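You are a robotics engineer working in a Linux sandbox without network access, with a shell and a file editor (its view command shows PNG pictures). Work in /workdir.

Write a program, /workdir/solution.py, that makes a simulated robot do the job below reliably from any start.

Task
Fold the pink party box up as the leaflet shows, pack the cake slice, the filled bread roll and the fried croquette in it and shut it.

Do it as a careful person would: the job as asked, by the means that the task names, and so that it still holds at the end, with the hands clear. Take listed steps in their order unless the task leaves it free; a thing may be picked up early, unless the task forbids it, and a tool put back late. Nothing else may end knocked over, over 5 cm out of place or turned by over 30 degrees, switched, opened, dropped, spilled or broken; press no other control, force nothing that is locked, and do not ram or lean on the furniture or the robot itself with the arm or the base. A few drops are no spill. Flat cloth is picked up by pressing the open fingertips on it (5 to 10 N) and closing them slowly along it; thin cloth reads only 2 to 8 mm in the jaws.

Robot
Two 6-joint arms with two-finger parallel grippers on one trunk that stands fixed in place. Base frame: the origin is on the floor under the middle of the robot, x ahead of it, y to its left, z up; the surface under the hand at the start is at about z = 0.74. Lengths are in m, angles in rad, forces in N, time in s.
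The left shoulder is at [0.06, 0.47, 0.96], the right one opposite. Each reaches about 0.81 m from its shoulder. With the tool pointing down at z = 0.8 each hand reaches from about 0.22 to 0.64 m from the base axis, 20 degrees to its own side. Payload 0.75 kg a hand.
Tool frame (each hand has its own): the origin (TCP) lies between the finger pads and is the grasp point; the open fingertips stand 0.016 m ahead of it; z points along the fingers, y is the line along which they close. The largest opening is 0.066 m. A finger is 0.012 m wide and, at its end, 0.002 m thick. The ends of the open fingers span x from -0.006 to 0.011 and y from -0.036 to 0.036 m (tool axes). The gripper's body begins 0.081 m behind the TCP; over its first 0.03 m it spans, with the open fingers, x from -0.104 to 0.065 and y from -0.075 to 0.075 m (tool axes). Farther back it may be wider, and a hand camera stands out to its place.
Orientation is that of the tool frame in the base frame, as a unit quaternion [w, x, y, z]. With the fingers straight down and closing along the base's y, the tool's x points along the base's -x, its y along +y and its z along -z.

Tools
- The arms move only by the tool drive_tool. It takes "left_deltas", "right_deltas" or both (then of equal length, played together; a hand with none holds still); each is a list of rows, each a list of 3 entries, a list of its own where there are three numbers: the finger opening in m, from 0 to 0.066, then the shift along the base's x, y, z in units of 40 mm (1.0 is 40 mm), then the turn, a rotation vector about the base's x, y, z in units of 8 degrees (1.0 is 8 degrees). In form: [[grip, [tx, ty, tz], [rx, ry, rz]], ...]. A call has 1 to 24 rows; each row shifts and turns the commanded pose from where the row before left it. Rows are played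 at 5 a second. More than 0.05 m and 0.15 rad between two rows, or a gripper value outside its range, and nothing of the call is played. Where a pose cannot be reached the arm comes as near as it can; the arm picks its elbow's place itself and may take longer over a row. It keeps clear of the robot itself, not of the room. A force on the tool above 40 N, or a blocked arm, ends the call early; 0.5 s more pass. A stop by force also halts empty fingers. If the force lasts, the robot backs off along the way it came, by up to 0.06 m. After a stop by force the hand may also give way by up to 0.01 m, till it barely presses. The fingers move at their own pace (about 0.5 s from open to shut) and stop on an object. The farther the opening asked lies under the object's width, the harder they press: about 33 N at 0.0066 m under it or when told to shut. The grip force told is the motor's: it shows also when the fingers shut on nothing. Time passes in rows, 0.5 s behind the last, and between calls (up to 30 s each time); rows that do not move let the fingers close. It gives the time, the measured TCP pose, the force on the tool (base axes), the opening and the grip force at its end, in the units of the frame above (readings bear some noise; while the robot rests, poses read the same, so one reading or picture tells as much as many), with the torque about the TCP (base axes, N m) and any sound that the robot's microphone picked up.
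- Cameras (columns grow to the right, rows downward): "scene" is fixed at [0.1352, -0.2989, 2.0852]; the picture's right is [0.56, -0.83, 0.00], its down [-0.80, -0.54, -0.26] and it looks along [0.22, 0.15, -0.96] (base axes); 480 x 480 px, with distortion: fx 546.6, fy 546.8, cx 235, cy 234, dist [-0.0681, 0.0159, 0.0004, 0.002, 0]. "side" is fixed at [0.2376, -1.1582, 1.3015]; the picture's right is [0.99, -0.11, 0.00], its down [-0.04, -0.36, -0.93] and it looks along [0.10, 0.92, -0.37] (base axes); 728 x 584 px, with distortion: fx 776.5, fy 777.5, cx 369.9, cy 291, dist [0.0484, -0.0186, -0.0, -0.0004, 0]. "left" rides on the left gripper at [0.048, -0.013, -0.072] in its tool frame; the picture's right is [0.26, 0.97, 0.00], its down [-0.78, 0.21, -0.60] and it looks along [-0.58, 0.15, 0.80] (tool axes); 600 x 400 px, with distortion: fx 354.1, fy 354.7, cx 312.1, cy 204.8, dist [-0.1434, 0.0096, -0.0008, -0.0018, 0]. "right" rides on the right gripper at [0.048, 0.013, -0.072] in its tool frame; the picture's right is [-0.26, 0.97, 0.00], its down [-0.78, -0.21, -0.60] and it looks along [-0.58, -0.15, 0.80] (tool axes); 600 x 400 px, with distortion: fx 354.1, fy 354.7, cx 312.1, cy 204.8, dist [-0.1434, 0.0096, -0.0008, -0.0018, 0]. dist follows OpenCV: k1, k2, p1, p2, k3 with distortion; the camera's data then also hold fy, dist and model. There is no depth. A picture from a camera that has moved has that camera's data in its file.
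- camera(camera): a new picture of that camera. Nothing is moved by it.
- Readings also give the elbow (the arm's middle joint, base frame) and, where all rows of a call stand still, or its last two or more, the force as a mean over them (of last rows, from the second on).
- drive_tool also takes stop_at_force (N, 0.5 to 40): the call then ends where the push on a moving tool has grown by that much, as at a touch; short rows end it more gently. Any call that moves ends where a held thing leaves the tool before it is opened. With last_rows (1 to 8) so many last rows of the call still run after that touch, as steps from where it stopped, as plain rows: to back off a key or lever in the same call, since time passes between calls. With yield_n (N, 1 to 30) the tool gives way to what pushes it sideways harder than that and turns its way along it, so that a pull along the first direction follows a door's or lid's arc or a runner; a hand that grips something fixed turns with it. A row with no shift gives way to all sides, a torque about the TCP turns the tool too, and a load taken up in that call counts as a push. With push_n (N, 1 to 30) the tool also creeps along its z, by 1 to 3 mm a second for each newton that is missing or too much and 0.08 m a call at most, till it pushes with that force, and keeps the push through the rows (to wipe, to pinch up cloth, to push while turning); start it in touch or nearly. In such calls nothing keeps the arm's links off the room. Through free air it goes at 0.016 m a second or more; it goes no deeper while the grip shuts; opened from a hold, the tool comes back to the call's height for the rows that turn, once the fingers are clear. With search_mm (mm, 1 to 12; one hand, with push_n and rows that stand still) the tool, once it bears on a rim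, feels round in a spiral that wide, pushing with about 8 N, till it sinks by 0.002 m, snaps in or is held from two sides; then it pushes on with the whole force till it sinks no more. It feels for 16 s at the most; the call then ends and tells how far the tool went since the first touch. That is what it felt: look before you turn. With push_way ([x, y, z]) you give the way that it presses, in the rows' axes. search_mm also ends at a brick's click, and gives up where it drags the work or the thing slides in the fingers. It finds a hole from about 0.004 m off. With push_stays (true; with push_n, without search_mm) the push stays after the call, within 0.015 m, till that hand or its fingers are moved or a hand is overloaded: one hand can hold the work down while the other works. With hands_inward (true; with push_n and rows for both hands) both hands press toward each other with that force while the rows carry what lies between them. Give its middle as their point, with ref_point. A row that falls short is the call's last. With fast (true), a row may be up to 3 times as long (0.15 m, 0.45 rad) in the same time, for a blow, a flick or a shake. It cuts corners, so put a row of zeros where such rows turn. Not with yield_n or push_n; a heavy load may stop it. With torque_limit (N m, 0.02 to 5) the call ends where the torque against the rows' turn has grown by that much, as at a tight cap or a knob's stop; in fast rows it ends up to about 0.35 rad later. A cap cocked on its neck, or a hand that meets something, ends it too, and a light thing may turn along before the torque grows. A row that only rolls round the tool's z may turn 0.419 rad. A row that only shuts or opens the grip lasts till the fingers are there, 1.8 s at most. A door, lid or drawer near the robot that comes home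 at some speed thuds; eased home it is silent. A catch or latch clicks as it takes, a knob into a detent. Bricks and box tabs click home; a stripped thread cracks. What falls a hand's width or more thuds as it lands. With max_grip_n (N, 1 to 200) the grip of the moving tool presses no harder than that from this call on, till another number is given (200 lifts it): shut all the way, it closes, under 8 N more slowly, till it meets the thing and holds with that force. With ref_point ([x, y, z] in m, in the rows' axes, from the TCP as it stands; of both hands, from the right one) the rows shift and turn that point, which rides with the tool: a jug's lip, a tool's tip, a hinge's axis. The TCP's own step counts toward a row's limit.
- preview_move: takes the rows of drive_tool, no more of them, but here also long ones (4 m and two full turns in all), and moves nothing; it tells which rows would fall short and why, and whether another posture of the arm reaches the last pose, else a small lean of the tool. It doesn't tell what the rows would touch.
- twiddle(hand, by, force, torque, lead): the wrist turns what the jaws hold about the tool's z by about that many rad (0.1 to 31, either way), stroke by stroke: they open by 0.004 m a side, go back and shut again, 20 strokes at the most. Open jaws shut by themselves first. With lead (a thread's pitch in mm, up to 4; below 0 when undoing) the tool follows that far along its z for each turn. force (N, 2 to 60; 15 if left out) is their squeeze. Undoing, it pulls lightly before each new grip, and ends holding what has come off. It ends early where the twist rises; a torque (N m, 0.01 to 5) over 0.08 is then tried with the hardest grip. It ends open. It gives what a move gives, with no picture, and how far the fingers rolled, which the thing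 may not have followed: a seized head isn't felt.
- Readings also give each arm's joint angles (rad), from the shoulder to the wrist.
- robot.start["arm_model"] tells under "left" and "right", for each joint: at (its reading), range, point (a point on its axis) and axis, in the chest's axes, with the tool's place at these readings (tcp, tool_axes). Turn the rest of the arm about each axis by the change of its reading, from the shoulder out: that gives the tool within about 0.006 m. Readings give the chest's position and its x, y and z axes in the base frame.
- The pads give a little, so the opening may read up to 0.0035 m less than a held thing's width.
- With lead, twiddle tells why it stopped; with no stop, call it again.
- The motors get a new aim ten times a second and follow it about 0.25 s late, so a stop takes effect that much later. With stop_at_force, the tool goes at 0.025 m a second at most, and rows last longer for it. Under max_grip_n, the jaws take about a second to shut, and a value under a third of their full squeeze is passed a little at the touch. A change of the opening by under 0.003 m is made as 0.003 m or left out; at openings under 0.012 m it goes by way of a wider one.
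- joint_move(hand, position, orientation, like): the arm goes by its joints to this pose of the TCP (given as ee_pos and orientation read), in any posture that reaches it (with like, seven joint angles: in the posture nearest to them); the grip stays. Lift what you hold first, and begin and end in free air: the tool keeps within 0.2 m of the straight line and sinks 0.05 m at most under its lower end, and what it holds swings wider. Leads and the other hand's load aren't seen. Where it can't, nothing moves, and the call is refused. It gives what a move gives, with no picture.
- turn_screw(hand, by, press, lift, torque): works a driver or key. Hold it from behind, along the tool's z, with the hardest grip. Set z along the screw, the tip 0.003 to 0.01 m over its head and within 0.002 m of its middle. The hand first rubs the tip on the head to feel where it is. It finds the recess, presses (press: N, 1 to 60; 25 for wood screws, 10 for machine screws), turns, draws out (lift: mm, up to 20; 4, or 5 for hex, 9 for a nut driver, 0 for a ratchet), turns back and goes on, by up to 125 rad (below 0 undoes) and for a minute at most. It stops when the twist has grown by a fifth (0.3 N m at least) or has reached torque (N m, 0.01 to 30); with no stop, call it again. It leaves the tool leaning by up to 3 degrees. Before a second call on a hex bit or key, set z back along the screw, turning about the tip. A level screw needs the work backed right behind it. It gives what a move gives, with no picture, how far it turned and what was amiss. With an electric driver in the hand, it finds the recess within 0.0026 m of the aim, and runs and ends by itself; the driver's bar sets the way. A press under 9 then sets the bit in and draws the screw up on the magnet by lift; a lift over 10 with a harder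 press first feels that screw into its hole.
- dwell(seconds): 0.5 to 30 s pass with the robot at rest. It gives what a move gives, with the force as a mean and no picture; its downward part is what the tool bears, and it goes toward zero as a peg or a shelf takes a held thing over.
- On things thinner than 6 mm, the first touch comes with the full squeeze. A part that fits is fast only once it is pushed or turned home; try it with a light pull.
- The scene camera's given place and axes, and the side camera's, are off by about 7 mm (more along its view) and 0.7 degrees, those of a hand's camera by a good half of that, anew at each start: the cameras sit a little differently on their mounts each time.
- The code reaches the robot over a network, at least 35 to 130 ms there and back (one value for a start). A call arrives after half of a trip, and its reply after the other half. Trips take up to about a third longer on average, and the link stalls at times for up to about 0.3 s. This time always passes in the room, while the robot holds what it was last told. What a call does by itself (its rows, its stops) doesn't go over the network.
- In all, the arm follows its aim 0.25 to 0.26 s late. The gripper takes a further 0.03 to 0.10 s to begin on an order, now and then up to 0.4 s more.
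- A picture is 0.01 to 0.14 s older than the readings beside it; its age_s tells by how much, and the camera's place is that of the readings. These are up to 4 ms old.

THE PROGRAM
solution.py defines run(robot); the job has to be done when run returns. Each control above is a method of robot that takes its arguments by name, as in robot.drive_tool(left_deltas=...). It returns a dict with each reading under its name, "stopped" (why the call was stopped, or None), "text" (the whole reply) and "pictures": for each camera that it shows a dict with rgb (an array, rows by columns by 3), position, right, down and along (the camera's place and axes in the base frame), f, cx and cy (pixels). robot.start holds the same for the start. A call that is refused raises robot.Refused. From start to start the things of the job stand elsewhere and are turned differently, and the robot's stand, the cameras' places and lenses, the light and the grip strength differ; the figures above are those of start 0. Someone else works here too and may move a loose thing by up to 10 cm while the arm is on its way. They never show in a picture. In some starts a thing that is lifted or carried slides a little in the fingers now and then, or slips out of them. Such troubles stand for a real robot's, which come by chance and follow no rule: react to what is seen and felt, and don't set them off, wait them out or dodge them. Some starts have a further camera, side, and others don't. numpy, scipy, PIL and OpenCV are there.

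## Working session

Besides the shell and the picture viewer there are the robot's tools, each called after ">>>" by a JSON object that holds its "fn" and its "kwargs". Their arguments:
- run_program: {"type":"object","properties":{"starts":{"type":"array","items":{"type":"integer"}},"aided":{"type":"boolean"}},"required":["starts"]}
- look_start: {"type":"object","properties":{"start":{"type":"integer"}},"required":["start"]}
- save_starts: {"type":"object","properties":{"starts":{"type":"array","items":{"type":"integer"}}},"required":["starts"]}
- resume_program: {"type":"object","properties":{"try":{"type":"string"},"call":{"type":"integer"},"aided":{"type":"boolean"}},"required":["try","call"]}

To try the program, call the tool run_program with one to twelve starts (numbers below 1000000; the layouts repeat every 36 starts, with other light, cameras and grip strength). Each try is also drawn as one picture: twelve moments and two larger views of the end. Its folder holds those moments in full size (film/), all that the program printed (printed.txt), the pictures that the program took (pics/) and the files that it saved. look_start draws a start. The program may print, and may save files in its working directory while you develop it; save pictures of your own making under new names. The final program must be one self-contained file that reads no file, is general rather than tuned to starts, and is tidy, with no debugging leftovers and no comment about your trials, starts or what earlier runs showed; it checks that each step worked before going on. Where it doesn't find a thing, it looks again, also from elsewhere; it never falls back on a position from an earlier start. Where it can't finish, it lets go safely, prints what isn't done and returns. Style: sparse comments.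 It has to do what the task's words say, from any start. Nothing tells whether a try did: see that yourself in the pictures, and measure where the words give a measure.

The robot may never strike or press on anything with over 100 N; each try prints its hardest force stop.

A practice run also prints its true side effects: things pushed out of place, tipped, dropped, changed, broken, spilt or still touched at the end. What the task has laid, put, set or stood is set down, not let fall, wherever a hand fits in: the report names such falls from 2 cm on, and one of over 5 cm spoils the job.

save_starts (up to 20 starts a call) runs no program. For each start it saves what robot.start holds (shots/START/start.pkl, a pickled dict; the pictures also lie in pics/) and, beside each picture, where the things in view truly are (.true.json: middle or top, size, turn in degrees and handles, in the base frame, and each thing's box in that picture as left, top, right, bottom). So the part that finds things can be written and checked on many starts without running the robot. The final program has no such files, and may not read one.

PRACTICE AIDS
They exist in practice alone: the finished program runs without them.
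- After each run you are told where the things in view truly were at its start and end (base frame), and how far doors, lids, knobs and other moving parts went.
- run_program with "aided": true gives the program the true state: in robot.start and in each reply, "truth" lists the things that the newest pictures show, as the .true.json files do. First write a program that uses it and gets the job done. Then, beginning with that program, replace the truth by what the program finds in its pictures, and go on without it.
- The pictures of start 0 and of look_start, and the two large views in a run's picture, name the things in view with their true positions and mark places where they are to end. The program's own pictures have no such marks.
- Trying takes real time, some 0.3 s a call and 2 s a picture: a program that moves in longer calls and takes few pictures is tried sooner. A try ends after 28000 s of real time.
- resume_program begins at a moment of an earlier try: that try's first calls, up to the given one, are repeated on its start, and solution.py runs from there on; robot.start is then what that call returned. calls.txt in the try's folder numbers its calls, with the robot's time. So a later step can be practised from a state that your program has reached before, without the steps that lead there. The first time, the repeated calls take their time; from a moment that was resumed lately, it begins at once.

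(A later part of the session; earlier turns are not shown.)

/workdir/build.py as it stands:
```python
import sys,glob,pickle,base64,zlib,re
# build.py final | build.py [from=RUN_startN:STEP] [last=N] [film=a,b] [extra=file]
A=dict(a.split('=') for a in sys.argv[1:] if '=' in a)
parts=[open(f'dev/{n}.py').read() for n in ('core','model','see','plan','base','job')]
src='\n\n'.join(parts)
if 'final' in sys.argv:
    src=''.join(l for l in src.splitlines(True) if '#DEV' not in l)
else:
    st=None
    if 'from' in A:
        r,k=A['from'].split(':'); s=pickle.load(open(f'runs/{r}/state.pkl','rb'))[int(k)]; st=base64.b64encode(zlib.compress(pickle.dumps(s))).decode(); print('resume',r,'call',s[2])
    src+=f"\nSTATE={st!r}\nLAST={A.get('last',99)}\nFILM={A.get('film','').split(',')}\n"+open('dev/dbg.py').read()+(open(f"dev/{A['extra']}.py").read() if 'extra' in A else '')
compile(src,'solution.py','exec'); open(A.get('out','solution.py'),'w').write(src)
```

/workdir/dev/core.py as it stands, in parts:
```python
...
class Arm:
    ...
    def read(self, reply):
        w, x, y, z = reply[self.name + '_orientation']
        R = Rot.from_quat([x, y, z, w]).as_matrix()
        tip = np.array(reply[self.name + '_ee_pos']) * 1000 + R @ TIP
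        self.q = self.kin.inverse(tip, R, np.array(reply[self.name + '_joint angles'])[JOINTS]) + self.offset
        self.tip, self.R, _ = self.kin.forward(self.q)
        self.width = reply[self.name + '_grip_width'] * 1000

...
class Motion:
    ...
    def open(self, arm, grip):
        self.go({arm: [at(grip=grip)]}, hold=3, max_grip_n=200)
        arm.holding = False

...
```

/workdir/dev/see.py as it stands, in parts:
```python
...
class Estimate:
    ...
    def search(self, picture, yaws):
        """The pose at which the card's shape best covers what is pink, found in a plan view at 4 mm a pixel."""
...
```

```bash
cd /workdir && sed -n 380,845p solution.py
```

```text
        sense = np.sign(cv2.contourArea(corners.astype(np.float32), True))
        for a, b in zip(corners, np.roll(corners, -1, 0)):
            n, (dx, dy) = int(np.linalg.norm(b - a) / spacing), unit(b - a)
            rows += [(number, *(a + (b - a) * (i + 0.5) / n), 0, dy * sense, -dx * sense, 0) for i in range(n)]
    rows = np.array(rows)
    return rows[:, 0].astype(int), rows[:, 1:4], rows[:, 4:]


PANEL_OF, EDGE_POINTS, EDGE_OUT = outline_samples()
EDGE_ALONG = np.cross(Z, EDGE_OUT)


def sample(image, pixels):
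    pixels = pixels.astype(np.float32)
    return cv2.remap(image, pixels[..., 0], pixels[..., 1], cv2.INTER_LINEAR, borderMode=cv2.BORDER_REPLICATE)


class Picture:
    def __init__(self, data, arm=None):
        self.name, self.arm = arm.name if arm else 'scene', arm
        self.rgb = cv2.GaussianBlur(data['rgb'].astype(np.float32), (0, 0), 0.7) + 4
        self.size = np.array(self.rgb.shape[1::-1])
        self.balance(np.ones(3))
        self.K = np.array([[data['f'], 0, data['cx']], [0, data.get('fy', data['f']), data['cy']], [0, 0, 1]])
        self.dist = np.array(data.get('dist', np.zeros(5)), float)
        self.mount = np.array(data['position']) * 1000, frame(np.array(data['along']), np.array(data['down']))
        if arm:
            self.q = arm.q - arm.offset
            p, R, _ = arm.kin.forward(self.q)
            self.mount = R.T @ (self.mount[0] - p), R.T @ self.mount[1]

    def balance(self, white):
        r, g, b = (self.rgb / white.astype(np.float32)).transpose(2, 0, 1)
        self.light = (r + g + b) / 3
        self.yellow = ((r + g) / 2 - b) / self.light
        self.pink = (r + 1.7 * b - 2.7 * g) / self.light - 0.6 * np.maximum(self.yellow - 0.15, 0)
        self.light /= np.percentile(self.light, 85)

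    def bare(self, pixels):
        return self.shows(pixels) & (sample(self.light, pixels) > 0.55) & (np.abs(sample(self.yellow, pixels)) < 0.15)

    def table_colour(self):
        _, pixels, seen = self.plan(0, (420, 50), (110, 500), 5)
        bright = seen & (sample(self.light, pixels) > 0.6) & (sample(self.yellow, pixels) < 0.45)
        pink = sample(self.pink, pixels)[bright]
        return np.median(sample(self.rgb, pixels)[bright][pink <= np.percentile(pink, 25)], 0)

    def place(self, error, offset=None):
        """Put the camera where it truly is, given the errors of its mount and of the arm's joints."""
        p, R = self.arm.kin.forward(self.q + offset)[:2] if self.arm else (np.zeros(3), np.eye(3))
        self.p, self.R = p + R @ (self.mount[0] + error[:3]), R @ turn(error[3:]) @ self.mount[1]

    def project(self, points):
        local = (points - self.p) @ self.R
        xy = local[..., :2] / np.maximum(local[..., 2:], 1)
        xy /= np.maximum(1, np.linalg.norm(xy, axis=-1, keepdims=True) / 1.5)
        x, y = xy[..., 0], xy[..., 1]
        k1, k2, p1, p2, k3 = self.dist
        r = x * x + y * y
        radial = 1 + r * (k1 + r * (k2 + r * k3))
        return np.stack([x * radial + 2 * p1 * x * y + p2 * (r + 2 * x * x),
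                         y * radial + p1 * (r + 2 * y * y) + 2 * p2 * x * y], -1) * self.K[[0, 1], [0, 1]] + self.K[:2, 2]

    def shows(self, pixels):
        return ((pixels > 4) & (pixels < self.size - 5)).all(-1)

    def plan(self, height, centre, half, step):
        """A level grid of points, with the pixels that show them and whether these lie in the picture."""
        axes = [c + np.arange(-h, h + 1e-3, step) for c, h in zip(centre, half)]
        grid = np.stack(np.meshgrid(*axes, [TABLE + height], indexing='ij'), -1)[:, :, 0]
        pixels = self.project(grid)
        return grid, pixels, self.shows(pixels)

    def edges(self, pixels, normals, reach):
        """How far out along each normal the card ends against the table, and whether it does so clearly."""
        steps = np.arange(-reach - 5, reach + 6)
        line = pixels[:, None] + normals[:, None] * steps[:, None]
        pink, light = sample(self.pink, line), sample(self.light, line)

        def part(values, *offsets):
            return np.mean([values[:, 5 + k:len(steps) - 5 + k] for k in offsets], 0)

        drop = part(pink, -3, -2, -1) - part(pink, 1, 2, 3)
        good = (drop > 0.17) & (part(pink, -3, -2) > 0.15) & (np.minimum(part(light, 3, 4), part(light, 5)) > 0.45)
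        good &= self.shows(line[:, 5:-5])
        best = np.argmax(good * drop * (1 - 0.5 * np.abs(steps[5:-5]) / reach), 1)
        slope = np.maximum(-np.diff(np.take_along_axis(pink, best[:, None] + np.arange(2, 9), 1)), 0) ** 2 + 1e-9
        return steps[5 + best] + slope @ np.arange(-2.5, 3) / slope.sum(1), good[np.arange(len(best)), best]


class Estimate:
    """The blank's pose and fold angles with the errors of the cameras and joints, in one Kalman filter."""
    BOX, FOLDS = np.arange(3), np.arange(3, 18)
    CAMERA = {'scene': np.arange(18, 24), 'left': np.arange(24, 30), 'right': np.arange(30, 36)}
    OFFSET = {'left': np.arange(36, 42), 'right': np.arange(42, 48)}
    DELTA = np.r_[np.full(18, 0.1), np.tile([0.1] * 3 + [1e-4] * 3, 3), np.full(12, 1e-4)]

    def __init__(self):
        self.x = np.zeros(48)
        self.P = np.diag(np.r_[500, 500, 90, [0.3] * 15, 7, 7, 12, [0.7 * D] * 3, ([3.5, 3.5, 6] + [0.4 * D] * 3) * 2,
                               np.array([1.5, 1, 1, 3.5, 2, 3] * 2) * D] ** 2)

    @property
    def box(self):
        return Pose(*self.x[self.BOX])

    @property
    def angles(self):
        return dict(zip(CREASES, self.x[self.FOLDS]))

    def put(self, index, values, spread):
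        self.x[index] = values
        self.P[index], self.P[:, index] = 0, 0
        self.loosen(index, spread)

    def loosen(self, index, spread):
        self.P[index, index] += np.square(spread)

    def fold(self, angles, spread=8):
        self.put(self.FOLDS[[CREASES.index(name) for name in angles]], list(angles.values()), spread)

    def place(self, picture, x=None):
        x = self.x if x is None else x
        picture.place(x[self.CAMERA[picture.name]], x[self.OFFSET[picture.name]] if picture.arm else None)
        return picture

    def frames(self, x):
        box = Pose(*x[self.BOX])
        R, t = map(np.array, zip(*panel_frames(dict(zip(CREASES, x[self.FOLDS]))).values()))
        return box.R @ R, t @ box.R.T + box.c

    def silhouette(self, picture, x):
        """The mask of the card's faces, and the outline samples on its rim: number, point, normal and pixels per mm."""
        R, t = self.frames(x)
        inside = np.einsum('ni,ni->n', R[:, :, 2], self.place(picture, x).p - t) > 1.5
        local, R, t = EDGE_POINTS + Z * 3 * inside[PANEL_OF, None], R[PANEL_OF], t[PANEL_OF]
        points = np.einsum('nij,nj->ni', R, local) + t
        pixels = picture.project(points)
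        mask = np.zeros(picture.size[::-1], np.uint8)
        for number in range(len(PANELS)):
            cv2.fillPoly(mask, [np.round(pixels[PANEL_OF == number] * 8).astype(np.int32)], 1, shift=3)
        out, along = (picture.project(points + np.einsum('nij,nj->ni', R, way)) - pixels for way in (EDGE_OUT, EDGE_ALONG))
        normals = along[:, ::-1] * [1, -1] / (np.linalg.norm(along, axis=1, keepdims=True) + 1e-9)
        normals *= np.sign(np.sum(normals * out, 1, keepdims=True))
        scale = picture.K[0, 0] / np.linalg.norm(points - picture.p, axis=1)
        steps = np.c_[-2 - scale, -4 - scale, 2 + 2 * scale, 3 + 4 * scale, 4 + 7 * scale]
        cover = sample(mask, pixels[:, None] + normals[:, None] * steps[..., None])
        rim = np.nonzero(picture.shows(pixels) & (cover == [1, 1, 0, 0, 0]).all(1))[0]
        return mask, rim, local[rim], normals[rim], scale[rim]

    def fit(self, picture):
        """Fit the card's rim to the picture, if it fits. Gives how many rim samples agree and how many don't."""
        x, prior, reach = self.x, np.linalg.inv(self.P), None
        active = np.r_[self.BOX, self.FOLDS, self.CAMERA[picture.name], self.OFFSET.get(picture.name, self.BOX[:0])]
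        while reach is None or reach > 2:
            _, rim, local, normals, scale = self.silhouette(picture, x)
            if len(rim) < 8:
                return 0, 0

            def pixels(x):
                R, t = self.frames(x)
                return self.place(picture, x).project(np.einsum('nij,nj->ni', R[PANEL_OF[rim]], local) + t[PANEL_OF[rim]])

            now, J = pixels(x), np.zeros((len(rim), len(x)))
            for i in active:
                J[:, i] = np.sum((pixels(x + np.eye(len(x))[i] * self.DELTA[i]) - now) * normals, 1) / self.DELTA[i]
            reach = reach * 0.6 if reach else min(4 + 2.5 * np.percentile(np.sum(J @ self.P * J, 1), 85) ** 0.5, 70)
            miss, found = picture.edges(now, normals, max(int(reach), 3))
            noise, rest = 0.4 + 0.5 * scale, miss
            for k in (3, 2, 1.5, 1, 1):
                weights = found / (3 * noise + reach / 3) ** 2 / (1 + (rest / (noise + reach / 4) / k) ** 2) ** 2
                P = np.linalg.inv(prior + J.T * weights @ J)
                new = self.x + P @ (J.T * weights) @ (miss + J @ (x - self.x))
                rest = miss - J @ (new - x)
            x = new
        across = pixels(x)[:, None] + normals[:, None] * np.outer(3 + 2 * noise, (-1, 1))[..., None]
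        pink, light = sample(picture.pink, across).T, sample(picture.light, across).T
        agree = found & (np.abs(rest) < 2.5 * noise)
        differ = ~agree & ((pink[0] < 0.12) & (light[0] > 0.62) | (pink[1] > 0.2) & (light[1] > 0.4))
        agree, differ, surprise = agree.sum(), differ.sum(), (x - self.x) @ prior @ (x - self.x)
        if agree < 12 + 1.5 * differ or surprise > 60:
            return 0, differ + agree * (surprise > 60)
        self.x, self.P = x, (P + P.T) / 2
        return agree, differ

    def measure(self, pictures, name):
        """Swing a panel to where its free edges lie on edges in the pictures, also against other card."""
        (_, point, out, _), number = PANELS[name], list(PANELS).index(name)
        free = (PANEL_OF == number) & ((EDGE_POINTS[:, :2] - point) @ out > 12)
        free &= (np.abs(EDGE_POINTS[:, 0]) > 90) | (name == 'flap')
        angles, box = np.arange(-60, 131, 3), self.box
        frames = [panel_frames({**self.angles, name: a})[name] for a in angles]
        points, ahead = (np.array([(EDGE_POINTS[free] + Z * 1.5 + way) @ R.T + t for R, t in frames]) @ box.R.T + box.c
                         for way in (0, EDGE_ALONG[free]))
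        score = 0.05 * (np.abs(angles - self.angles[name]) < 20)
        for picture in map(self.place, pictures):
            pixels = picture.project(points)
            along = picture.project(ahead) - pixels
            reach = 1 + 2 * picture.K[0, 0] / np.linalg.norm(points - picture.p, axis=2, keepdims=True)
            across = along[..., ::-1] * [1, -1] / (np.linalg.norm(along, axis=2, keepdims=True) + 1e-9) * reach
            light = np.array([sample(picture.light, pixels + across * k) for k in np.linspace(-1, 1, 7)])
            contrast = np.minimum(np.ptp(np.log(light), axis=0) / 0.18, 1) * (light.min(0) > 0.3) * picture.shows(pixels)
            score += contrast.mean(1) / len(pictures)
        best = angles[score > score.max() - 0.03].mean()
        if score.max() > max(0.55, 0.12 + score[np.abs(angles - best) > 20].max()):
            self.fold({name: best}, 3)


    def search(self, picture, yaws):
        """The pose at which the card's shape best covers what is pink, found in a plan view at 4 mm a pixel."""
        grid, pixels, seen = self.place(picture).plan(3, (450, 100), (600, 800), 4)
        votes = np.where(sample(picture.pink, pixels) > 0.17, 1.0, -1.0 * (sample(picture.light, pixels) > 0.6)) * seen
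        i, j, found = 135, 200, []
        for yaw in yaws:
            mask = self.silhouette(picture, np.r_[grid[i, j, :2], yaw, self.x[3:]])[0]
            shape = sample(mask, pixels[i - 80:i + 81, j - 80:j + 81])
            score = cv2.matchTemplate(votes.astype(np.float32), shape.astype(np.float32), cv2.TM_CCORR) / shape.sum()
            found.append((score.max(), *grid[80:-80, 80:-80].reshape(-1, 3)[score.argmax(), :2], yaw))
        return max(found)


def blobs(mask, joined=None):
    count, labels = cv2.connectedComponents((mask if joined is None else joined).astype(np.uint8))
    return [mask & (labels == i) for i in range(1, count)]


def grown(mask, radius):
    return cv2.distanceTransform((~mask).astype(np.uint8), cv2.DIST_L2, 5) <= radius


def square(size):
    return np.ones((int(size), int(size)), np.uint8)


class Table:
    """The table's near and right edges and the leaflet that stands on it, from a scene picture."""

    def __init__(self, picture, blank):
        grid, pixels, seen = picture.plan(0, (550, 0), (400, 700), 4)
        x, y, top = grid[:, 0, 0], grid[0, :, 1], picture.bare(pixels)
        self.near = x[(top[:, (y > -300) & (y < 400)].mean(1) < 0.25) & (x < 400)].max(initial=x[0])
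        self.right = y[(top[(x > self.near + 20) & (x < 650)].mean(0) < 0.2) & (y < -250)].max(initial=y[0])
        prints = seen & (sample(picture.pink, pixels) > 0.15) & ~grown(sample(blank, pixels) > 0, 5)
        prints &= (grid[..., 0] > self.near + 200) & (grid[..., 1] > self.right + 40)
        prints = cv2.erode(prints.astype(np.uint8), square(3)) > 0
        if prints.sum() < 100:
            raise Trouble('the leaflet is not in view')
        hull = ConvexHull(grid[max(blobs(prints, grown(prints, 11)), key=np.sum)][:, :2])
        nx, ny, _ = hull.equations[np.argmax(-hull.equations[:, 0] * np.ptp(hull.points[hull.simplices, 1], axis=1))]
        self.faces = np.array([(nx, ny), (-ny, nx), (ny, -nx)])
        self.bounds = (hull.points @ self.faces.T).max(0) + (24, 45, 30)

    def widen(self, picture):
        """Follow the top to the right in a further picture, since it may run out of the scene camera's view."""
        grid, pixels, _ = picture.plan(0, (480, self.right - 80), (160, 80), 4)
        top = picture.bare(pixels) & (np.abs(sample(picture.pink, pixels)) < 0.15)
        self.right = grid[0, top.mean(0) < 0.2, 1].max(initial=self.right - 160)

    def room(self, points):
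        """How far these points stay from the leaflet, which leans back and reaches beyond its drawings."""
        return (points[:, :2] @ self.faces.T - self.bounds + (points[:, 2:] - TABLE) * (0.5, 0, 0)).max(1).min()


class Food:
    # length, width, height and corner radius
    SIZES = {'cake slice': (54, 42, 28, 1), 'bread roll': (51, 51, 28, 25), 'croquette': (58, 24, 21, 9)}

    def __init__(self, kind, centre, axis):
        self.kind, self.centre, self.axis = kind, np.r_[centre[:2], TABLE], axis
        self.length, self.width, self.height, corner = self.SIZES[kind]
        half = np.array([self.length, self.width]) / 2
        flat = np.stack(np.meshgrid(*np.linspace(-half, half, 9).T), -1).reshape(-1, 2)
        core = np.clip(flat, corner - half, half - corner)
        flat = core + (flat - core) / np.maximum(np.linalg.norm(flat - core, axis=1, keepdims=True) / corner, 1)
        self.points = self.centre + flat @ [axis, np.cross(Z, axis)] + Z * (self.height - min(corner, 6))

    def inside(self, box):
        return (np.abs((self.centre - box.c) @ box.R) < (80, 62, 1)).all()

    def carried(self, box, other):
        return Food(self.kind, box.carried(other, self.centre), other.R @ box.R.T @ self.axis)

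    def gap(self, points):
        return np.linalg.norm(self.points[:, None, :2] - points[:, :2], axis=2).min(initial=999)


def patch_shape(points, smear=np.zeros(3)):
    """A patch's middle, long axis, length and width, less the smear of its height in a slanted view."""
    values, vectors = np.linalg.eigh((np.cov(points.T) - np.outer(smear, smear) / 16)[:2, :2])
    return points.mean(0), np.r_[vectors[:, 1], 0], *(4 * np.sqrt(np.maximum(values[::-1], 1)))


def find_cake(picture, table, *window):
    """By the row of three blue dots on its icing."""
    grid, pixels, seen = picture.plan(30, *window)
    step, turns = window[-1], np.array([rot(Z, a) for a in range(0, 180, 6)])
    blue = np.where(sample(picture.light, pixels) > 0.5, -sample(picture.yellow, pixels), -1).astype(np.float32)
    seen &= (grid[..., 0] > table.near) & (grid[..., 1] > table.right)
    spots = np.argwhere(seen & (blue > 0.04) & (cv2.morphologyEx(blue, cv2.MORPH_TOPHAT, square(16 / step)) > 0.02))[:30000]
    if not len(spots):
        return []
    pattern = np.array([(x, y, 0) for y in (0, -12, 12) for x in (-15, 0, 15)]) @ turns.transpose(0, 2, 1)
    values = sample(blue, (spots[:, None] + pattern[..., :2].reshape(-1, 2) / step)[..., ::-1]).reshape(-1, len(turns), 9)
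    score = (values[..., :3].min(2) - np.maximum(values[..., 3:].max(2), 0)) * (values.min(2) > -0.3)
    spot, way = np.unravel_index(score.argmax(), score.shape)
    if score.max() < 0.025:
        return []
    near = (np.abs((grid - grid[tuple(spots[spot])]) @ turns[way])[..., :2] < (24, 11)).all(2)
    dots = near & (blue > values[spot, way, :3].min() - score.max() / 2)
    return [Food('cake slice', *patch_shape(grid[dots])[:2])]


def find_foods(picture, table, centre=(480, -30), half=(300, 600), step=2):
    """The foods in view; the roll and the croquette show as a round and a long orange patch."""
    cake = find_cake(picture, table, centre, half, step)
    grid, pixels, seen = picture.plan(14, centre, half, step)
    seen &= (grid[..., 0] > table.near) & (grid[..., 1] > table.right)
    mask = seen & (sample(picture.yellow, pixels) > 0.45) & (sample(picture.light, pixels) > 0.25)
    foods = list(cake)
    for patch in blobs(cv2.morphologyEx(mask.astype(np.uint8), cv2.MORPH_OPEN, square(10 / step)) > 0):
        ray = grid[patch].mean(0) - picture.p
        middle, axis, length, width = patch_shape(grid[patch], 24 * ray / ray[2])
        if 42 < length < 75 and width > 17 and all(f.gap(middle[None]) > 10 for f in cake):
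            foods.append(Food('bread roll', middle, X) if width > 38 else Food('croquette', middle, axis))
    return foods


PLATFORM = 184.0, 833.0      # front edge and top of the robot's own base plate
COLUMN = 90.0       # radius of the column beneath that plate
SIGHT = np.array([-sin(22), 0, cos(22)])      # from a hand's camera through the gap between its fingers


def lean(toward, deg):
    return rot(np.cross(Z, toward), deg)


def down(bulk):
    """Fingers down, with the hand's bulky side (tool -x) facing that way."""
    return frame(-Z, np.cross(Z, bulk))


def heading(deg):
    return np.array([cos(deg), sin(deg), 0])


def home(arm, p):
    d = arm.kin.shoulder - p
    return np.arctan2(d[1], d[0]) / D


def pad(R, side, grip=OPEN):
    """From the tip of the finger on that side to the point between the tips."""
    return -np.sign(side @ R[:, 1]) * R[:, 1] * grip / 2


def hand_blocks(grip):
    """The hand as blocks (x, y and z ranges) about the point between the tips: body first, then fingers."""
    blocks = [(-22, 22, -75, 75, -113, -88), (22, 65, -18, 18, -110, -80), (-104, -55, -22, 22, -145, -108),
              (-55, 30, -30, 30, -150, -113), (-28, 28, -28, 28, -240, -150)]
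    for w, y0, y1, z0, z1 in ((12, 1, 11, -25, -12), (17, 3, 17, -38, -25), (22, 4, 24, -52, -38), (26, 5, 31, -88, -52)):
        blocks += [(-w, w, grip / 2 + y0, grip / 2 + y1, z0, z1), (-w, w, -grip / 2 - y1, -grip / 2 - y0, z0, z1)]
    blocks = np.array(blocks, float).reshape(-1, 3, 2)
    return blocks.mean(2), np.diff(blocks)[..., 0] / 2


GRID = np.array([(x, y, z) for x in (-1, 0, 1) for y in (-1, -0.5, 0, 0.5, 1) for z in (-1, 0, 1)])


def block_gap(local, centres, halves):
    d = np.abs(local[:, None] - centres) - halves
    return np.min(np.linalg.norm(np.maximum(d, 0), axis=2) + np.minimum(d.max(2), 0), initial=99)


def jaw_gap(points, p, R, grip):
    """How far these points stay from the fingertips and from the room between the fingers."""
    return block_gap((points - p) @ R, [(0, 0, -45)], (7, grip / 2 + 2, 45))


class Hand:
    def __init__(self, p, R, grip):
        self.p, self.R = p, R
        self.centres, self.halves = hand_blocks(grip)
        self.points = (self.centres[:, None] + self.halves[:, None] * GRID).reshape(-1, 3) @ R.T + p
        self.body = self.points[:5 * len(GRID)]

    def gap(self, points, blocks=slice(None)):
        local = (points - self.p) @ self.R
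        return block_gap(local[np.linalg.norm(local + 100 * Z, axis=1) < 200], self.centres[blocks], self.halves[blocks])


class Option:
    """One way for an arm to do a step, with the smallest margin (mm) that it leaves."""
    reach, margin, graze, line, shared, hands = 592, 99, 4, 0, None, None

    def __init__(self, arm, poses, cost=0.0, **data):
        self.arm, self.poses, self.cost = arm, poses, cost
        self.__dict__.update(data)
        self.p, self.R, self.grip = poses[0]

    def margins(self, table, things, worked):
        kin, q = self.arm.kin, None
        yield self.margin
        yield self.reach - max(kin.reach(p, R) for p, R, _ in self.poses)
        for i, pose in enumerate(self.poses):
            hand = Hand(*pose)
            self.hands.append(hand)
            yield np.maximum(hand.points[:, 0] - PLATFORM[0], hand.points[:, 2] - PLATFORM[1]).min() - 10
            yield min(hand.body[:, 2].min() - TABLE - 5, table.room(hand.points))
            yield min(hand.gap(things[min(i, len(things) - 1)]) + self.graze, hand.gap(worked, slice(5)))
        for p, R, _ in self.poses:
            q = kin.inverse(p, R, q)
            yield min(np.min((q - self.arm.limits) * [[1], [-1]]) / D * 2 - 7, q[4] / D - 10)

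    def rate(self, table, things, worked=np.zeros((0, 3)), least=-10):
        """things: what the hand must miss, pose by pose. worked: what its fingers alone may touch."""
        if self.hands is None:
            self.hands = []
            for margin in self.margins(table, things, worked):
                self.margin = min(self.margin, margin)
                if margin <= least:
                    self.margin = -np.inf
                    break
        return self

    @property
    def merit(self):
        return worth(self.margin) - self.cost


def worth(margin):
    return min(margin, 18) - max(10 - margin, 0)


def ranked(options):
    return sorted((o for o in options if o.margin > -np.inf), key=lambda o: -o.merit)


def choose(workers, holders, match, rate, least=-10):
    """The best matching pair of options that keeps the hands apart, after its smallest margin."""
    best, choice, holders, most = -np.inf, (-np.inf, None, None), sorted(holders, key=lambda o: o.cost), worth(99)
    for w in ranked(workers):
        for h in holders:
            if w.merit + 2 * most - h.cost <= best:
                break
            if w.arm is not h.arm and match(w, h) and w.merit + rate(h).merit + most > best:
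                apart = min(min(a.gap(h.hands[0].points), h.hands[0].gap(a.points)) for a in w.hands[:w.shared]) - 8
                if w.merit + h.merit + worth(apart) > best and apart > least:
                    best, choice = w.merit + h.merit + worth(apart), (min(w.margin, h.margin, apart), w, h)
    return choice


class Bench(Motion):
    """Keeps track of the box and the foods, and moves them about the table."""
    SPOTS = {'base': [(0, 15), (0, -30)], 'back': [(0, 90)], 'lid': [(0, 165), (0, 230)], 'front': [(0, -100)],
             'inner': [(0, -165)], ('side', 1): [(105, 0)], ('side', -1): [(-105, 0)]}

    def __init__(self, robot, start):
        super().__init__(robot, start)
        self.estimate, self.table, self.white, self.seen = Estimate(), None, {}, {}
        self.outcomes, self.attempt, self.locked = [{}], 0, False
        self.taken = None      # the food that was taken up and has not been set down since

    @property
    def box(self):
        return self.estimate.box
```

```bash
cd /workdir && grep -n "#DEV" dev/see.py | cut -c1-120; python3 - <<'E'
s=open('dev/see.py').read()
i=s.index('    def search(self')
print(repr(s[i-260:i]))
E
```

```text
188:        self.debug = pixels(x), agree, differ, (x - self.x) @ prior @ (x - self.x)  #DEV
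214:        self.scores[name] = round(best), round(score.max(), 2), round(score[np.abs(angles - best) > 20].max(), 2)  #
218:    scores = {}  #DEV
' self.scores[name] = round(best), round(score.max(), 2), round(score[np.abs(angles - best) > 20].max(), 2)  #DEV\n        if score.max() > max(0.55, 0.12 + score[np.abs(angles - best) > 20].max()):\n            self.fold({name: best}, 3)\n\n    scores = {}  #DEV\n\n'
```

```bash
cd /workdir && python3 - <<'E'
s=open('dev/see.py').read()
s=s.replace("\n\n    scores = {}  #DEV\n\n","\n\n    scores = {}  #DEV\n")
open('dev/see.py','w').write(s)
E
python3 build.py final && grep -c DEV solution.py; awk 'length>128' solution.py | wc -l; python3 - <<'E'
import re,ast
s=open('/workdir/solution.py').read()
print(re.findall(r'\n\n\n    \S.*',s), s.count('\n\n\n\n'))
t=ast.parse(s)
defs=[n.name for n in ast.walk(t) if isinstance(n,(ast.FunctionDef,ast.ClassDef))]
print([d for d in defs if len(re.findall(r'\b'+d+r'\b',s))<2])
E
cp solution.py old/final_128.py && rm -rf old/dev_128 && mkdir old/dev_128 && cp dev/{core,model,see,plan,base,job}.py old/dev_128/
```

```text
0
0
[] 0
['__call__']
```

>>> {"fn": "run_program", "kwargs": {"starts": [180,181,182,183,184,185,186,187,188,189,190,191]}}

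```text
start 180: the program ran to its end; ended at 1159 s after 506 calls; force stops 0; side effects: none; picture: runs/128_start180/film.png
truly, at the start (base frame, m): pink party box middle [0.442, 0.023, 0.741], turned 6.0 degrees; cake slice middle [0.299, -0.232, 0.754], turned -64.0 degrees; pink party box inside top [0.442, 0.025, 0.743], turned 6.0 degrees; filled bread roll middle [0.508, -0.228, 0.754], turned -114.0 degrees; fried croquette middle [0.609, -0.286, 0.75], turned 136.0 degrees; pink party box left side middle [0.332, 0.012, 0.741], turned to -0.0 degrees (shut 90.0, open 0.0); pink party box left back ear middle [0.322, 0.104, 0.741], turned to 0.0 degrees (shut 90.0, open 0.0); pink party box back wall middle [0.432, 0.119, 0.741], turned to -0.0 degrees (shut 90.0, open 0.0); pink party box left front ear middle [0.342, -0.08, 0.741], turned to -0.0 degrees (shut 90.0, open 0.0); pink party box front wall middle [0.452, -0.072, 0.741], turned to -0.0 degrees (shut 90.0, open 0.0); pink party box left lid wing middle [0.324, 0.201, 0.741], turned to 0.0 degrees (shut 90.0, open 0.0); pink party box wall top middle [0.455, -0.104, 0.741], turned to -0.0 degrees (shut 90.0, open 0.0); pink party box lid middle [0.422, 0.209, 0.741], turned to -0.0 degrees (shut 90.0, open 0.0); pink party box right side middle [0.552, 0.035, 0.741], turned to -0.0 degrees (shut 90.0, open 0.0); pink party box inner wall middle [0.459, -0.136, 0.741], turned to -0.0 degrees (shut 90.0, open 0.0); pink party box right back ear middle [0.542, 0.127, 0.741], turned to 0.0 degrees (shut 90.0, open 0.0)
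truly, at the end (base frame, m): pink party box middle [0.382, 0.009, 0.741], turned -1.0 degrees; cake slice middle [0.415, -0.002, 0.757], turned -1.0 degrees; pink party box inside top [0.382, 0.01, 0.743], turned -1.0 degrees; filled bread roll middle [0.341, 0.008, 0.757], turned -115.0 degrees; fried croquette middle [0.387, 0.045, 0.753], turned 178.0 degrees; pink party box wall top middle [0.381, -0.055, 0.8], turned to 85.0 degrees (shut 90.0, open 0.0); pink party box left front ear middle [0.329, -0.054, 0.77], turned to 89.6 degrees (shut 90.0, open 0.0); pink party box front wall middle [0.381, -0.058, 0.771], turned to 89.5 degrees (shut 90.0, open 0.0); pink party box inner wall middle [0.381, -0.051, 0.771], turned to 94.2 degrees (shut 90.0, open 0.0); pink party box lid flap middle [0.381, -0.047, 0.768], turned to 84.8 degrees (shut 90.0, open 0.0); pink party box left side middle [0.301, 0.01, 0.771], turned to 90.6 degrees (shut 90.0, open 0.0); pink party box left lid wing middle [0.306, 0.015, 0.775], turned to 91.5 degrees (shut 90.0, open 0.0); pink party box right front ear middle [0.433, -0.056, 0.77], turned to 89.6 degrees (shut 90.0, open 0.0); pink party box lid middle [0.382, 0.016, 0.796], turned to 95.0 degrees (shut 90.0, open 0.0); pink party box left back ear middle [0.331, 0.072, 0.77], turned to 90.3 degrees (shut 90.0, open 0.0); pink party box back wall middle [0.383, 0.076, 0.771], turned to 88.0 degrees (shut 90.0, open 0.0)
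truly, parts that move: pink party box left side turns from 90 (shut) to 0 (open) degrees: -0 at the start, -0 to 161.1 on the way, 90.6 at the end; pink party box left back ear turns from 90 (shut) to 0 (open) degrees: 0 at the start, -78.3 to 168.2 on the way, 90.3 at the end; pink party box back wall turns from 90 (shut) to 0 (open) degrees: -0 at the start, -0.7 to 90.6 on the way, 88 at the end; pink party box left front ear turns from 90 (shut) to 0 (open) degrees: -0 at the start, -78.4 to 158.9 on the way, 89.6 at the end; pink party box front wall turns from 90 (shut) to 0 (open) degrees: -0 at the start, -0 to 90.6 on the way, 89.5 at the end; pink party box left lid wing turns from 90 (shut) to 0 (open) degrees: 0 at the start, 0 to 172 on the way, 91.5 at the end; pink party box wall top turns from 90 (shut) to 0 (open) degrees: -0 at the start, -0 to 97.5 on the way, 85 at the end; pink party box lid turns from 90 (shut) to 0 (open) degrees: -0 at the start, -0.4 to 95 on the way, 95 at the end

start 181: the program ran to its end; ended at 1175 s after 522 calls; force stops 0; side effects: none; picture: runs/128_start181/film.png
truly, at the start (base frame, m): pink party box middle [0.387, 0.149, 0.741], turned -9.0 degrees; cake slice middle [0.549, -0.069, 0.754], turned -142.0 degrees; pink party box inside top [0.387, 0.151, 0.743], turned -9.0 degrees; filled bread roll middle [0.313, -0.157, 0.754], turned 87.0 degrees; fried croquette middle [0.393, -0.122, 0.75], turned -25.0 degrees; pink party box inner wall middle [0.36, -0.009, 0.741], turned to -0.0 degrees (shut 90.0, open 0.0); pink party box wall top middle [0.366, 0.023, 0.741], turned to -0.0 degrees (shut 90.0, open 0.0); pink party box front wall middle [0.371, 0.055, 0.741],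 turned to -0.0 degrees (shut 90.0, open 0.0); pink party box left front ear middle [0.263, 0.076, 0.741], turned to -0.0 degrees (shut 90.0, open 0.0); pink party box right front ear middle [0.481, 0.04, 0.741], turned to -0.0 degrees (shut 90.0, open 0.0); pink party box left side middle [0.278, 0.168, 0.741], turned to -0.0 degrees (shut 90.0, open 0.0); pink party box left back ear middle [0.293, 0.259, 0.741], turned to 0.0 degrees (shut 90.0, open 0.0); pink party box back wall middle [0.403, 0.244, 0.741], turned to -0.0 degrees (shut 90.0, open 0.0); pink party box left lid wing middle [0.321, 0.352, 0.741], turned to 0.0 degrees (shut 90.0, open 0.0); pink party box right side middle [0.496, 0.131, 0.741], turned to -0.0 degrees (shut 90.0, open 0.0); pink party box lid middle [0.417, 0.333, 0.741], turned to -0.0 degrees (shut 90.0, open 0.0)
truly, at the end (base frame, m): pink party box middle [0.39, 0.01, 0.741], turned -1.0 degrees; cake slice middle [0.415, 0.0, 0.757], turned 179.0 degrees; pink party box inside top [0.391, 0.012, 0.743], turned -1.0 degrees; filled bread roll middle [0.35, 0.009, 0.757], turned 84.0 degrees; fried croquette middle [0.394, 0.05, 0.753], turned 0.0 degrees; pink party box wall top middle [0.389, -0.053, 0.799], turned to 91.3 degrees (shut 90.0, open 0.0); pink party box left front ear middle [0.337, -0.052, 0.77], turned to 89.6 degrees (shut 90.0, open 0.0); pink party box front wall middle [0.389, -0.057, 0.771], turned to 89.5 degrees (shut 90.0, open 0.0); pink party box inner wall middle [0.389, -0.05, 0.771], turned to 88.0 degrees (shut 90.0, open 0.0); pink party box lid flap middle [0.389, -0.045, 0.768], turned to 84.8 degrees (shut 90.0, open 0.0); pink party box left side middle [0.309, 0.012, 0.771], turned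 to 90.1 degrees (shut 90.0, open 0.0); pink party box left lid wing middle [0.314, 0.017, 0.775], turned to 91.2 degrees (shut 90.0, open 0.0); pink party box right front ear middle [0.441, -0.054, 0.77], turned to 89.6 degrees (shut 90.0, open 0.0); pink party box lid middle [0.391, 0.017, 0.796], turned to 95.0 degrees (shut 90.0, open 0.0); pink party box left back ear middle [0.34, 0.074, 0.77], turned to 89.7 degrees (shut 90.0, open 0.0); pink party box back wall middle [0.392, 0.078, 0.771], turned to 88.0 degrees (shut 90.0, open 0.0)
truly, parts that move: pink party box inner wall turns from 90 (shut) to 0 (open) degrees: -0 at the start, -0 to 113.9 on the way, 88 at the end; pink party box wall top turns from 90 (shut) to 0 (open) degrees: -0 at the start, -0 to 96.7 on the way, 91.3 at the end; pink party box front wall turns from 90 (shut) to 0 (open) degrees: -0 at the start, -0 to 90.5 on the way, 89.5 at the end; pink party box left front ear turns from 90 (shut) to 0 (open) degrees: -0 at the start, -77.6 to 154.2 on the way, 89.6 at the end; pink party box right front ear turns from 90 (shut) to 0 (open) degrees: -0 at the start, -77.6 to 155.7 on the way, 89.6 at the end; pink party box left side turns from 90 (shut) to 0 (open) degrees: -0 at the start, -0 to 160.8 on the way, 90.1 at the end; pink party box left back ear turns from 90 (shut) to 0 (open) degrees: 0 at the start, -77.5 to 169.8 on the way, 89.7 at the end; pink party box back wall turns from 90 (shut) to 0 (open) degrees: -0 at the start, -0.9 to 90.6 on the way, 88 at the end
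trying again: the cake slice has moved

start 182: the program ran to its end; ended at 1116 s after 501 calls; force stops 0; side effects: none; picture: runs/128_start182/film.png
truly, at the start (base frame, m): pink party box middle [0.382, 0.255, 0.741], turned 25.0 degrees; cake slice middle [0.501, -0.018, 0.754], turned -83.0 degrees; pink party box inside top [0.381, 0.257, 0.743], turned 25.0 degrees; filled bread roll middle [0.51, -0.121, 0.754], turned 73.0 degrees; fried croquette middle [0.299, 0.043, 0.75], turned 148.0 degrees; pink party box right back ear middle [0.443, 0.386, 0.741], turned to 0.0 degrees (shut 90.0, open 0.0); pink party box back wall middle [0.342, 0.342, 0.741], turned to -0.0 degrees (shut 90.0, open 0.0); pink party box right lid wing middle [0.391, 0.468, 0.741], turned to 0.0 degrees (shut 90.0, open 0.0); pink party box right side middle [0.482, 0.302, 0.741], turned to -0.0 degrees (shut 90.0, open 0.0); pink party box lid middle [0.304, 0.424, 0.741], turned to -0.0 degrees (shut 90.0, open 0.0); pink party box left back ear middle [0.243, 0.293, 0.741], turned to 0.0 degrees (shut 90.0, open 0.0); pink party box right front ear middle [0.521, 0.218, 0.741], turned to -0.0 degrees (shut 90.0, open 0.0); pink party box lid flap middle [0.267, 0.502, 0.741], turned to -0.0 degrees (shut 90.0, open 0.0); pink party box left lid wing middle [0.213, 0.386, 0.741], turned to 0.0 degrees (shut 90.0, open 0.0); pink party box front wall middle [0.422, 0.168, 0.741], turned to -0.0 degrees (shut 90.0, open 0.0); pink party box left side middle [0.282, 0.209, 0.741], turned to -0.0 degrees (shut 90.0, open 0.0)
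truly, at the end (base frame, m): pink party box middle [0.38, 0.006, 0.741], turned -1.0 degrees; cake slice middle [0.404, -0.002, 0.757], turned -180.0 degrees; pink party box inside top [0.38, 0.008, 0.743], turned -1.0 degrees; filled bread roll middle [0.338, 0.006, 0.757], turned 71.0 degrees; fried croquette middle [0.383, 0.046, 0.753], turned -180.0 degrees; pink party box wall top middle [0.379, -0.057, 0.799], turned to 93.8 degrees (shut 90.0, open 0.0); pink party box left front ear middle [0.327, -0.056, 0.77], turned to 89.6 degrees (shut 90.0, open 0.0); pink party box front wall middle [0.379, -0.061, 0.771], turned to 89.5 degrees (shut 90.0, open 0.0); pink party box inner wall middle [0.379, -0.053, 0.77], turned to 85.5 degrees (shut 90.0, open 0.0); pink party box lid flap middle [0.379, -0.049, 0.768], turned to 84.8 degrees (shut 90.0, open 0.0); pink party box left side middle [0.299, 0.008, 0.771], turned to 90.1 degrees (shut 90.0, open 0.0); pink party box left lid wing middle [0.304, 0.013, 0.775], turned to 91.8 degrees (shut 90.0, open 0.0); pink party box right front ear middle [0.431, -0.058, 0.77], turned to 89.6 degrees (shut 90.0, open 0.0); pink party box lid middle [0.381, 0.013, 0.796], turned to 95.0 degrees (shut 90.0, open 0.0); pink party box left back ear middle [0.33, 0.071, 0.77], turned to 89.5 degrees (shut 90.0, open 0.0); pink party box back wall middle [0.382, 0.074, 0.771], turned to 88.0 degrees (shut 90.0, open 0.0)
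truly, parts that move: pink party box right back ear turns from 90 (shut) to 0 (open) degrees: 0 at the start, -76.7 to 169 on the way, 89.5 at the end; pink party box back wall turns from 90 (shut) to 0 (open) degrees: -0 at the start, -0.4 to 90.5 on the way, 88 at the end; pink party box right lid wing turns from 90 (shut) to 0 (open) degrees: 0 at the start, 0 to 172 on the way, 100.1 at the end; pink party box right side turns from 90 (shut) to 0 (open) degrees: -0 at the start, -0 to 160.6 on the way, 90.6 at the end; pink party box lid turns from 90 (shut) to 0 (open) degrees: -0 at the start, -0.4 to 95 on the way, 95 at the end; pink party box left back ear turns from 90 (shut) to 0 (open) degrees: 0 at the start, -77.5 to 168.3 on the way, 89.5 at the end; pink party box right front ear turns from 90 (shut) to 0 (open) degrees: -0 at the start, -76.7 to 156.1 on the way, 89.6 at the end; pink party box lid flap turns from 90 (shut) to 0 (open) degrees: -0 at the start, -0 to 118.9 on the way, 84.8 at the end
trying again: the bread roll is not where it should be

start 183: the program ran to its end; ended at 1302 s after 615 calls; force stops 0; side effects: none; picture: runs/128_start183/film.png
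truly, at the start (base frame, m): pink party box middle [0.36, 0.214, 0.741], turned 160.0 degrees; cake slice middle [0.309, -0.135, 0.754], turned -137.0 degrees; pink party box inside top [0.359, 0.212, 0.743], turned 160.0 degrees; filled bread roll middle [0.353, -0.237, 0.754], turned -61.0 degrees; fried croquette middle [0.44, -0.207, 0.75], turned 161.0 degrees; pink party box lid flap middle [0.265, -0.042, 0.741], turned to -0.0 degrees (shut 90.0, open 0.0); pink party box back wall middle [0.326, 0.124, 0.741], turned to -0.0 degrees (shut 90.0, open 0.0); pink party box left lid wing middle [0.386, 0.002, 0.741], turned to 0.0 degrees (shut 90.0, open 0.0); pink party box right back ear middle [0.224, 0.165, 0.741], turned to 0.0 degrees (shut 90.0, open 0.0); pink party box lid middle [0.295, 0.039, 0.741], turned to -0.0 degrees (shut 90.0, open 0.0); pink party box left back ear middle [0.431, 0.089, 0.741], turned to 0.0 degrees (shut 90.0, open 0.0); pink party box right side middle [0.256, 0.252, 0.741], turned to -0.0 degrees (shut 90.0, open 0.0); pink party box left side middle [0.463, 0.175, 0.741], turned to -0.0 degrees (shut 90.0, open 0.0); pink party box right lid wing middle [0.202, 0.07, 0.741], turned to 0.0 degrees (shut 90.0, open 0.0); pink party box front wall middle [0.393, 0.304, 0.741], turned to -0.0 degrees (shut 90.0, open 0.0); pink party box right front ear middle [0.288, 0.339, 0.741], turned to -0.0 degrees (shut 90.0, open 0.0)
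truly, at the end (base frame, m): pink party box middle [0.387, 0.008, 0.741], turned 0.0 degrees; cake slice middle [0.411, -0.004, 0.757], turned 180.0 degrees; pink party box inside top [0.387, 0.01, 0.743], turned 0.0 degrees; filled bread roll middle [0.345, 0.004, 0.757], turned -63.0 degrees; fried croquette middle [0.393, 0.044, 0.753], turned 180.0 degrees; pink party box wall top middle [0.386, -0.056, 0.8], turned to 83.7 degrees (shut 90.0, open 0.0); pink party box left front ear middle [0.334, -0.055, 0.77], turned to 89.6 degrees (shut 90.0, open 0.0); pink party box front wall middle [0.386, -0.059, 0.771], turned to 89.6 degrees (shut 90.0, open 0.0); pink party box inner wall middle [0.386, -0.052, 0.772], turned to 95.5 degrees (shut 90.0, open 0.0); pink party box left side middle [0.305, 0.008, 0.771], turned to 90.3 degrees (shut 90.0, open 0.0); pink party box left lid wing middle [0.31, 0.014, 0.775], turned to 91.6 degrees (shut 90.0, open 0.0); pink party box lid middle [0.387, 0.015, 0.796], turned to 95.0 degrees (shut 90.0, open 0.0); pink party box left back ear middle [0.335, 0.072, 0.77], turned to 89.5 degrees (shut 90.0, open 0.0); pink party box back wall middle [0.387, 0.075, 0.771], turned to 88.0 degrees (shut 90.0, open 0.0); pink party box right side middle [0.468, 0.007, 0.771], turned to 90.7 degrees (shut 90.0, open 0.0); party box leaflet middle [0.681, 0.199, 0.873], turned -94.0 degrees
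truly, parts that move: pink party box lid flap turns from 90 (shut) to 0 (open) degrees: -0 at the start, -0 to 120.2 on the way, 84.8 at the end; pink party box back wall turns from 90 (shut) to 0 (open) degrees: -0 at the start, -0.4 to 90.5 on the way, 88 at the end; pink party box left lid wing turns from 90 (shut) to 0 (open) degrees: 0 at the start, 0 to 172 on the way, 91.6 at the end; pink party box right back ear turns from 90 (shut) to 0 (open) degrees: 0 at the start, -77.4 to 169.4 on the way, 89.5 at the end; pink party box lid turns from 90 (shut) to 0 (open) degrees: -0 at the start, -0.3 to 95 on the way, 95 at the end; pink party box left back ear turns from 90 (shut) to 0 (open) degrees: 0 at the start, -76.3 to 167.7 on the way, 89.5 at the end; pink party box right side turns from 90 (shut) to 0 (open) degrees: -0 at the start, -0 to 160.8 on the way, 90.7 at the end; pink party box left side turns from 90 (shut) to 0 (open) degrees: -0 at the start, -0 to 160.5 on the way, 90.3 at the end
trying again: the cake slice is not where it should be

start 184: the program ran to its end; ended at 1105 s after 502 calls; force stops 0; side effects: none; picture: runs/128_start184/film.png
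truly, at the start (base frame, m): pink party box middle [0.396, 0.163, 0.741], turned -23.0 degrees; cake slice middle [0.328, -0.167, 0.754], turned 88.0 degrees; pink party box inside top [0.397, 0.165, 0.743], turned -23.0 degrees; filled bread roll middle [0.528, -0.035, 0.754], turned 142.0 degrees; fried croquette middle [0.497, -0.146, 0.75], turned -138.0 degrees; pink party box front wall middle [0.358, 0.075, 0.741], turned to -0.0 degrees (shut 90.0, open 0.0); pink party box left side middle [0.295, 0.207, 0.741], turned to -0.0 degrees (shut 90.0, open 0.0); pink party box back wall middle [0.434, 0.251, 0.741], turned to -0.0 degrees (shut 90.0, open 0.0); pink party box right side middle [0.498, 0.119, 0.741], turned to -0.0 degrees (shut 90.0, open 0.0); pink party box wall top middle [0.346, 0.046, 0.741], turned to -0.0 degrees (shut 90.0, open 0.0); pink party box left front ear middle [0.258, 0.122, 0.741], turned to -0.0 degrees (shut 90.0, open 0.0); pink party box left back ear middle [0.332, 0.292, 0.741], turned to 0.0 degrees (shut 90.0, open 0.0); pink party box right front ear middle [0.461, 0.034, 0.741], turned to -0.0 degrees (shut 90.0, open 0.0); pink party box right back ear middle [0.535, 0.205, 0.741], turned to 0.0 degrees (shut 90.0, open 0.0); pink party box inner wall middle [0.333, 0.016, 0.741], turned to -0.0 degrees (shut 90.0, open 0.0); pink party box lid middle [0.47, 0.334, 0.741], turned to -0.0 degrees (shut 90.0, open 0.0)
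truly, at the end (base frame, m): pink party box middle [0.385, 0.003, 0.741], turned -1.0 degrees; cake slice middle [0.414, -0.008, 0.757], turned -1.0 degrees; pink party box inside top [0.385, 0.005, 0.743], turned -1.0 degrees; filled bread roll middle [0.346, 0.002, 0.757], turned -103.0 degrees; fried croquette middle [0.389, 0.04, 0.753], turned -180.0 degrees; pink party box wall top middle [0.384, -0.06, 0.8], turned to 90.0 degrees (shut 90.0, open 0.0); pink party box left front ear middle [0.332, -0.059, 0.77], turned to 89.6 degrees (shut 90.0, open 0.0); pink party box front wall middle [0.384, -0.064, 0.771], turned to 89.5 degrees (shut 90.0, open 0.0); pink party box inner wall middle [0.384, -0.057, 0.771], turned to 89.3 degrees (shut 90.0, open 0.0); pink party box lid flap middle [0.384, -0.052, 0.77], turned to 85.3 degrees (shut 90.0, open 0.0); pink party box left side middle [0.304, 0.005, 0.771], turned to 90.1 degrees (shut 90.0, open 0.0); pink party box left lid wing middle [0.308, 0.01, 0.775], turned to 90.4 degrees (shut 90.0, open 0.0); pink party box right front ear middle [0.435, -0.061, 0.77], turned to 89.6 degrees (shut 90.0, open 0.0); pink party box lid middle [0.385, 0.01, 0.797], turned to 94.5 degrees (shut 90.0, open 0.0); pink party box left back ear middle [0.334, 0.067, 0.77], turned to 89.9 degrees (shut 90.0, open 0.0); pink party box back wall middle [0.386, 0.071, 0.771], turned to 88.0 degrees (shut 90.0, open 0.0)
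truly, parts that move: pink party box front wall turns from 90 (shut) to 0 (open) degrees: -0 at the start, -0 to 90.6 on the way, 89.5 at the end; pink party box left side turns from 90 (shut) to 0 (open) degrees: -0 at the start, -0 to 160.7 on the way, 90.1 at the end; pink party box back wall turns from 90 (shut) to 0 (open) degrees: -0 at the start, -0.6 to 90.6 on the way, 88 at the end; pink party box right side turns from 90 (shut) to 0 (open) degrees: -0 at the start, -0 to 160.7 on the way, 90.9 at the end; pink party box wall top turns from 90 (shut) to 0 (open) degrees: -0 at the start, -0 to 96.7 on the way, 90 at the end; pink party box left front ear turns from 90 (shut) to 0 (open) degrees: -0 at the start, -77.2 to 157.8 on the way, 89.6 at the end; pink party box left back ear turns from 90 (shut) to 0 (open) degrees: 0 at the start, -77.2 to 170.3 on the way, 89.9 at the end; pink party box right front ear turns from 90 (shut) to 0 (open) degrees: -0 at the start, -77.1 to 155.3 on the way, 89.6 at the end

start 185: the program ran to its end; ended at 1226 s after 536 calls; force stops 0; side effects: none; picture: runs/128_start185/film.png
truly, at the start (base frame, m): pink party box middle [0.333, 0.25, 0.741], turned 2.0 degrees; cake slice middle [0.332, -0.127, 0.754], turned -56.0 degrees; pink party box inside top [0.333, 0.252, 0.743], turned 2.0 degrees; filled bread roll middle [0.354, -0.029, 0.754], turned -167.0 degrees; fried croquette middle [0.482, 0.016, 0.75], turned 83.0 degrees; pink party box back wall middle [0.331, 0.346, 0.741], turned to -0.0 degrees (shut 90.0, open 0.0); pink party box right back ear middle [0.441, 0.345, 0.741], turned to 0.0 degrees (shut 90.0, open 0.0); pink party box inner wall middle [0.338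, 0.09, 0.741], turned to -0.0 degrees (shut 90.0, open 0.0); pink party box left back ear middle [0.22, 0.34, 0.741], turned to 0.0 degrees (shut 90.0, open 0.0); pink party box right side middle [0.444, 0.253, 0.741], turned to -0.0 degrees (shut 90.0, open 0.0); pink party box lid middle [0.328, 0.436, 0.741], turned to -0.0 degrees (shut 90.0, open 0.0); pink party box left side middle [0.223, 0.247, 0.741], turned to -0.0 degrees (shut 90.0, open 0.0); pink party box wall top middle [0.337, 0.122, 0.741], turned to -0.0 degrees (shut 90.0, open 0.0); pink party box front wall middle [0.336, 0.154, 0.741], turned to -0.0 degrees (shut 90.0, open 0.0); pink party box right lid wing middle [0.427, 0.442, 0.741], turned to 0.0 degrees (shut 90.0, open 0.0); pink party box left lid wing middle [0.23, 0.437, 0.741], turned to 0.0 degrees (shut 90.0, open 0.0)
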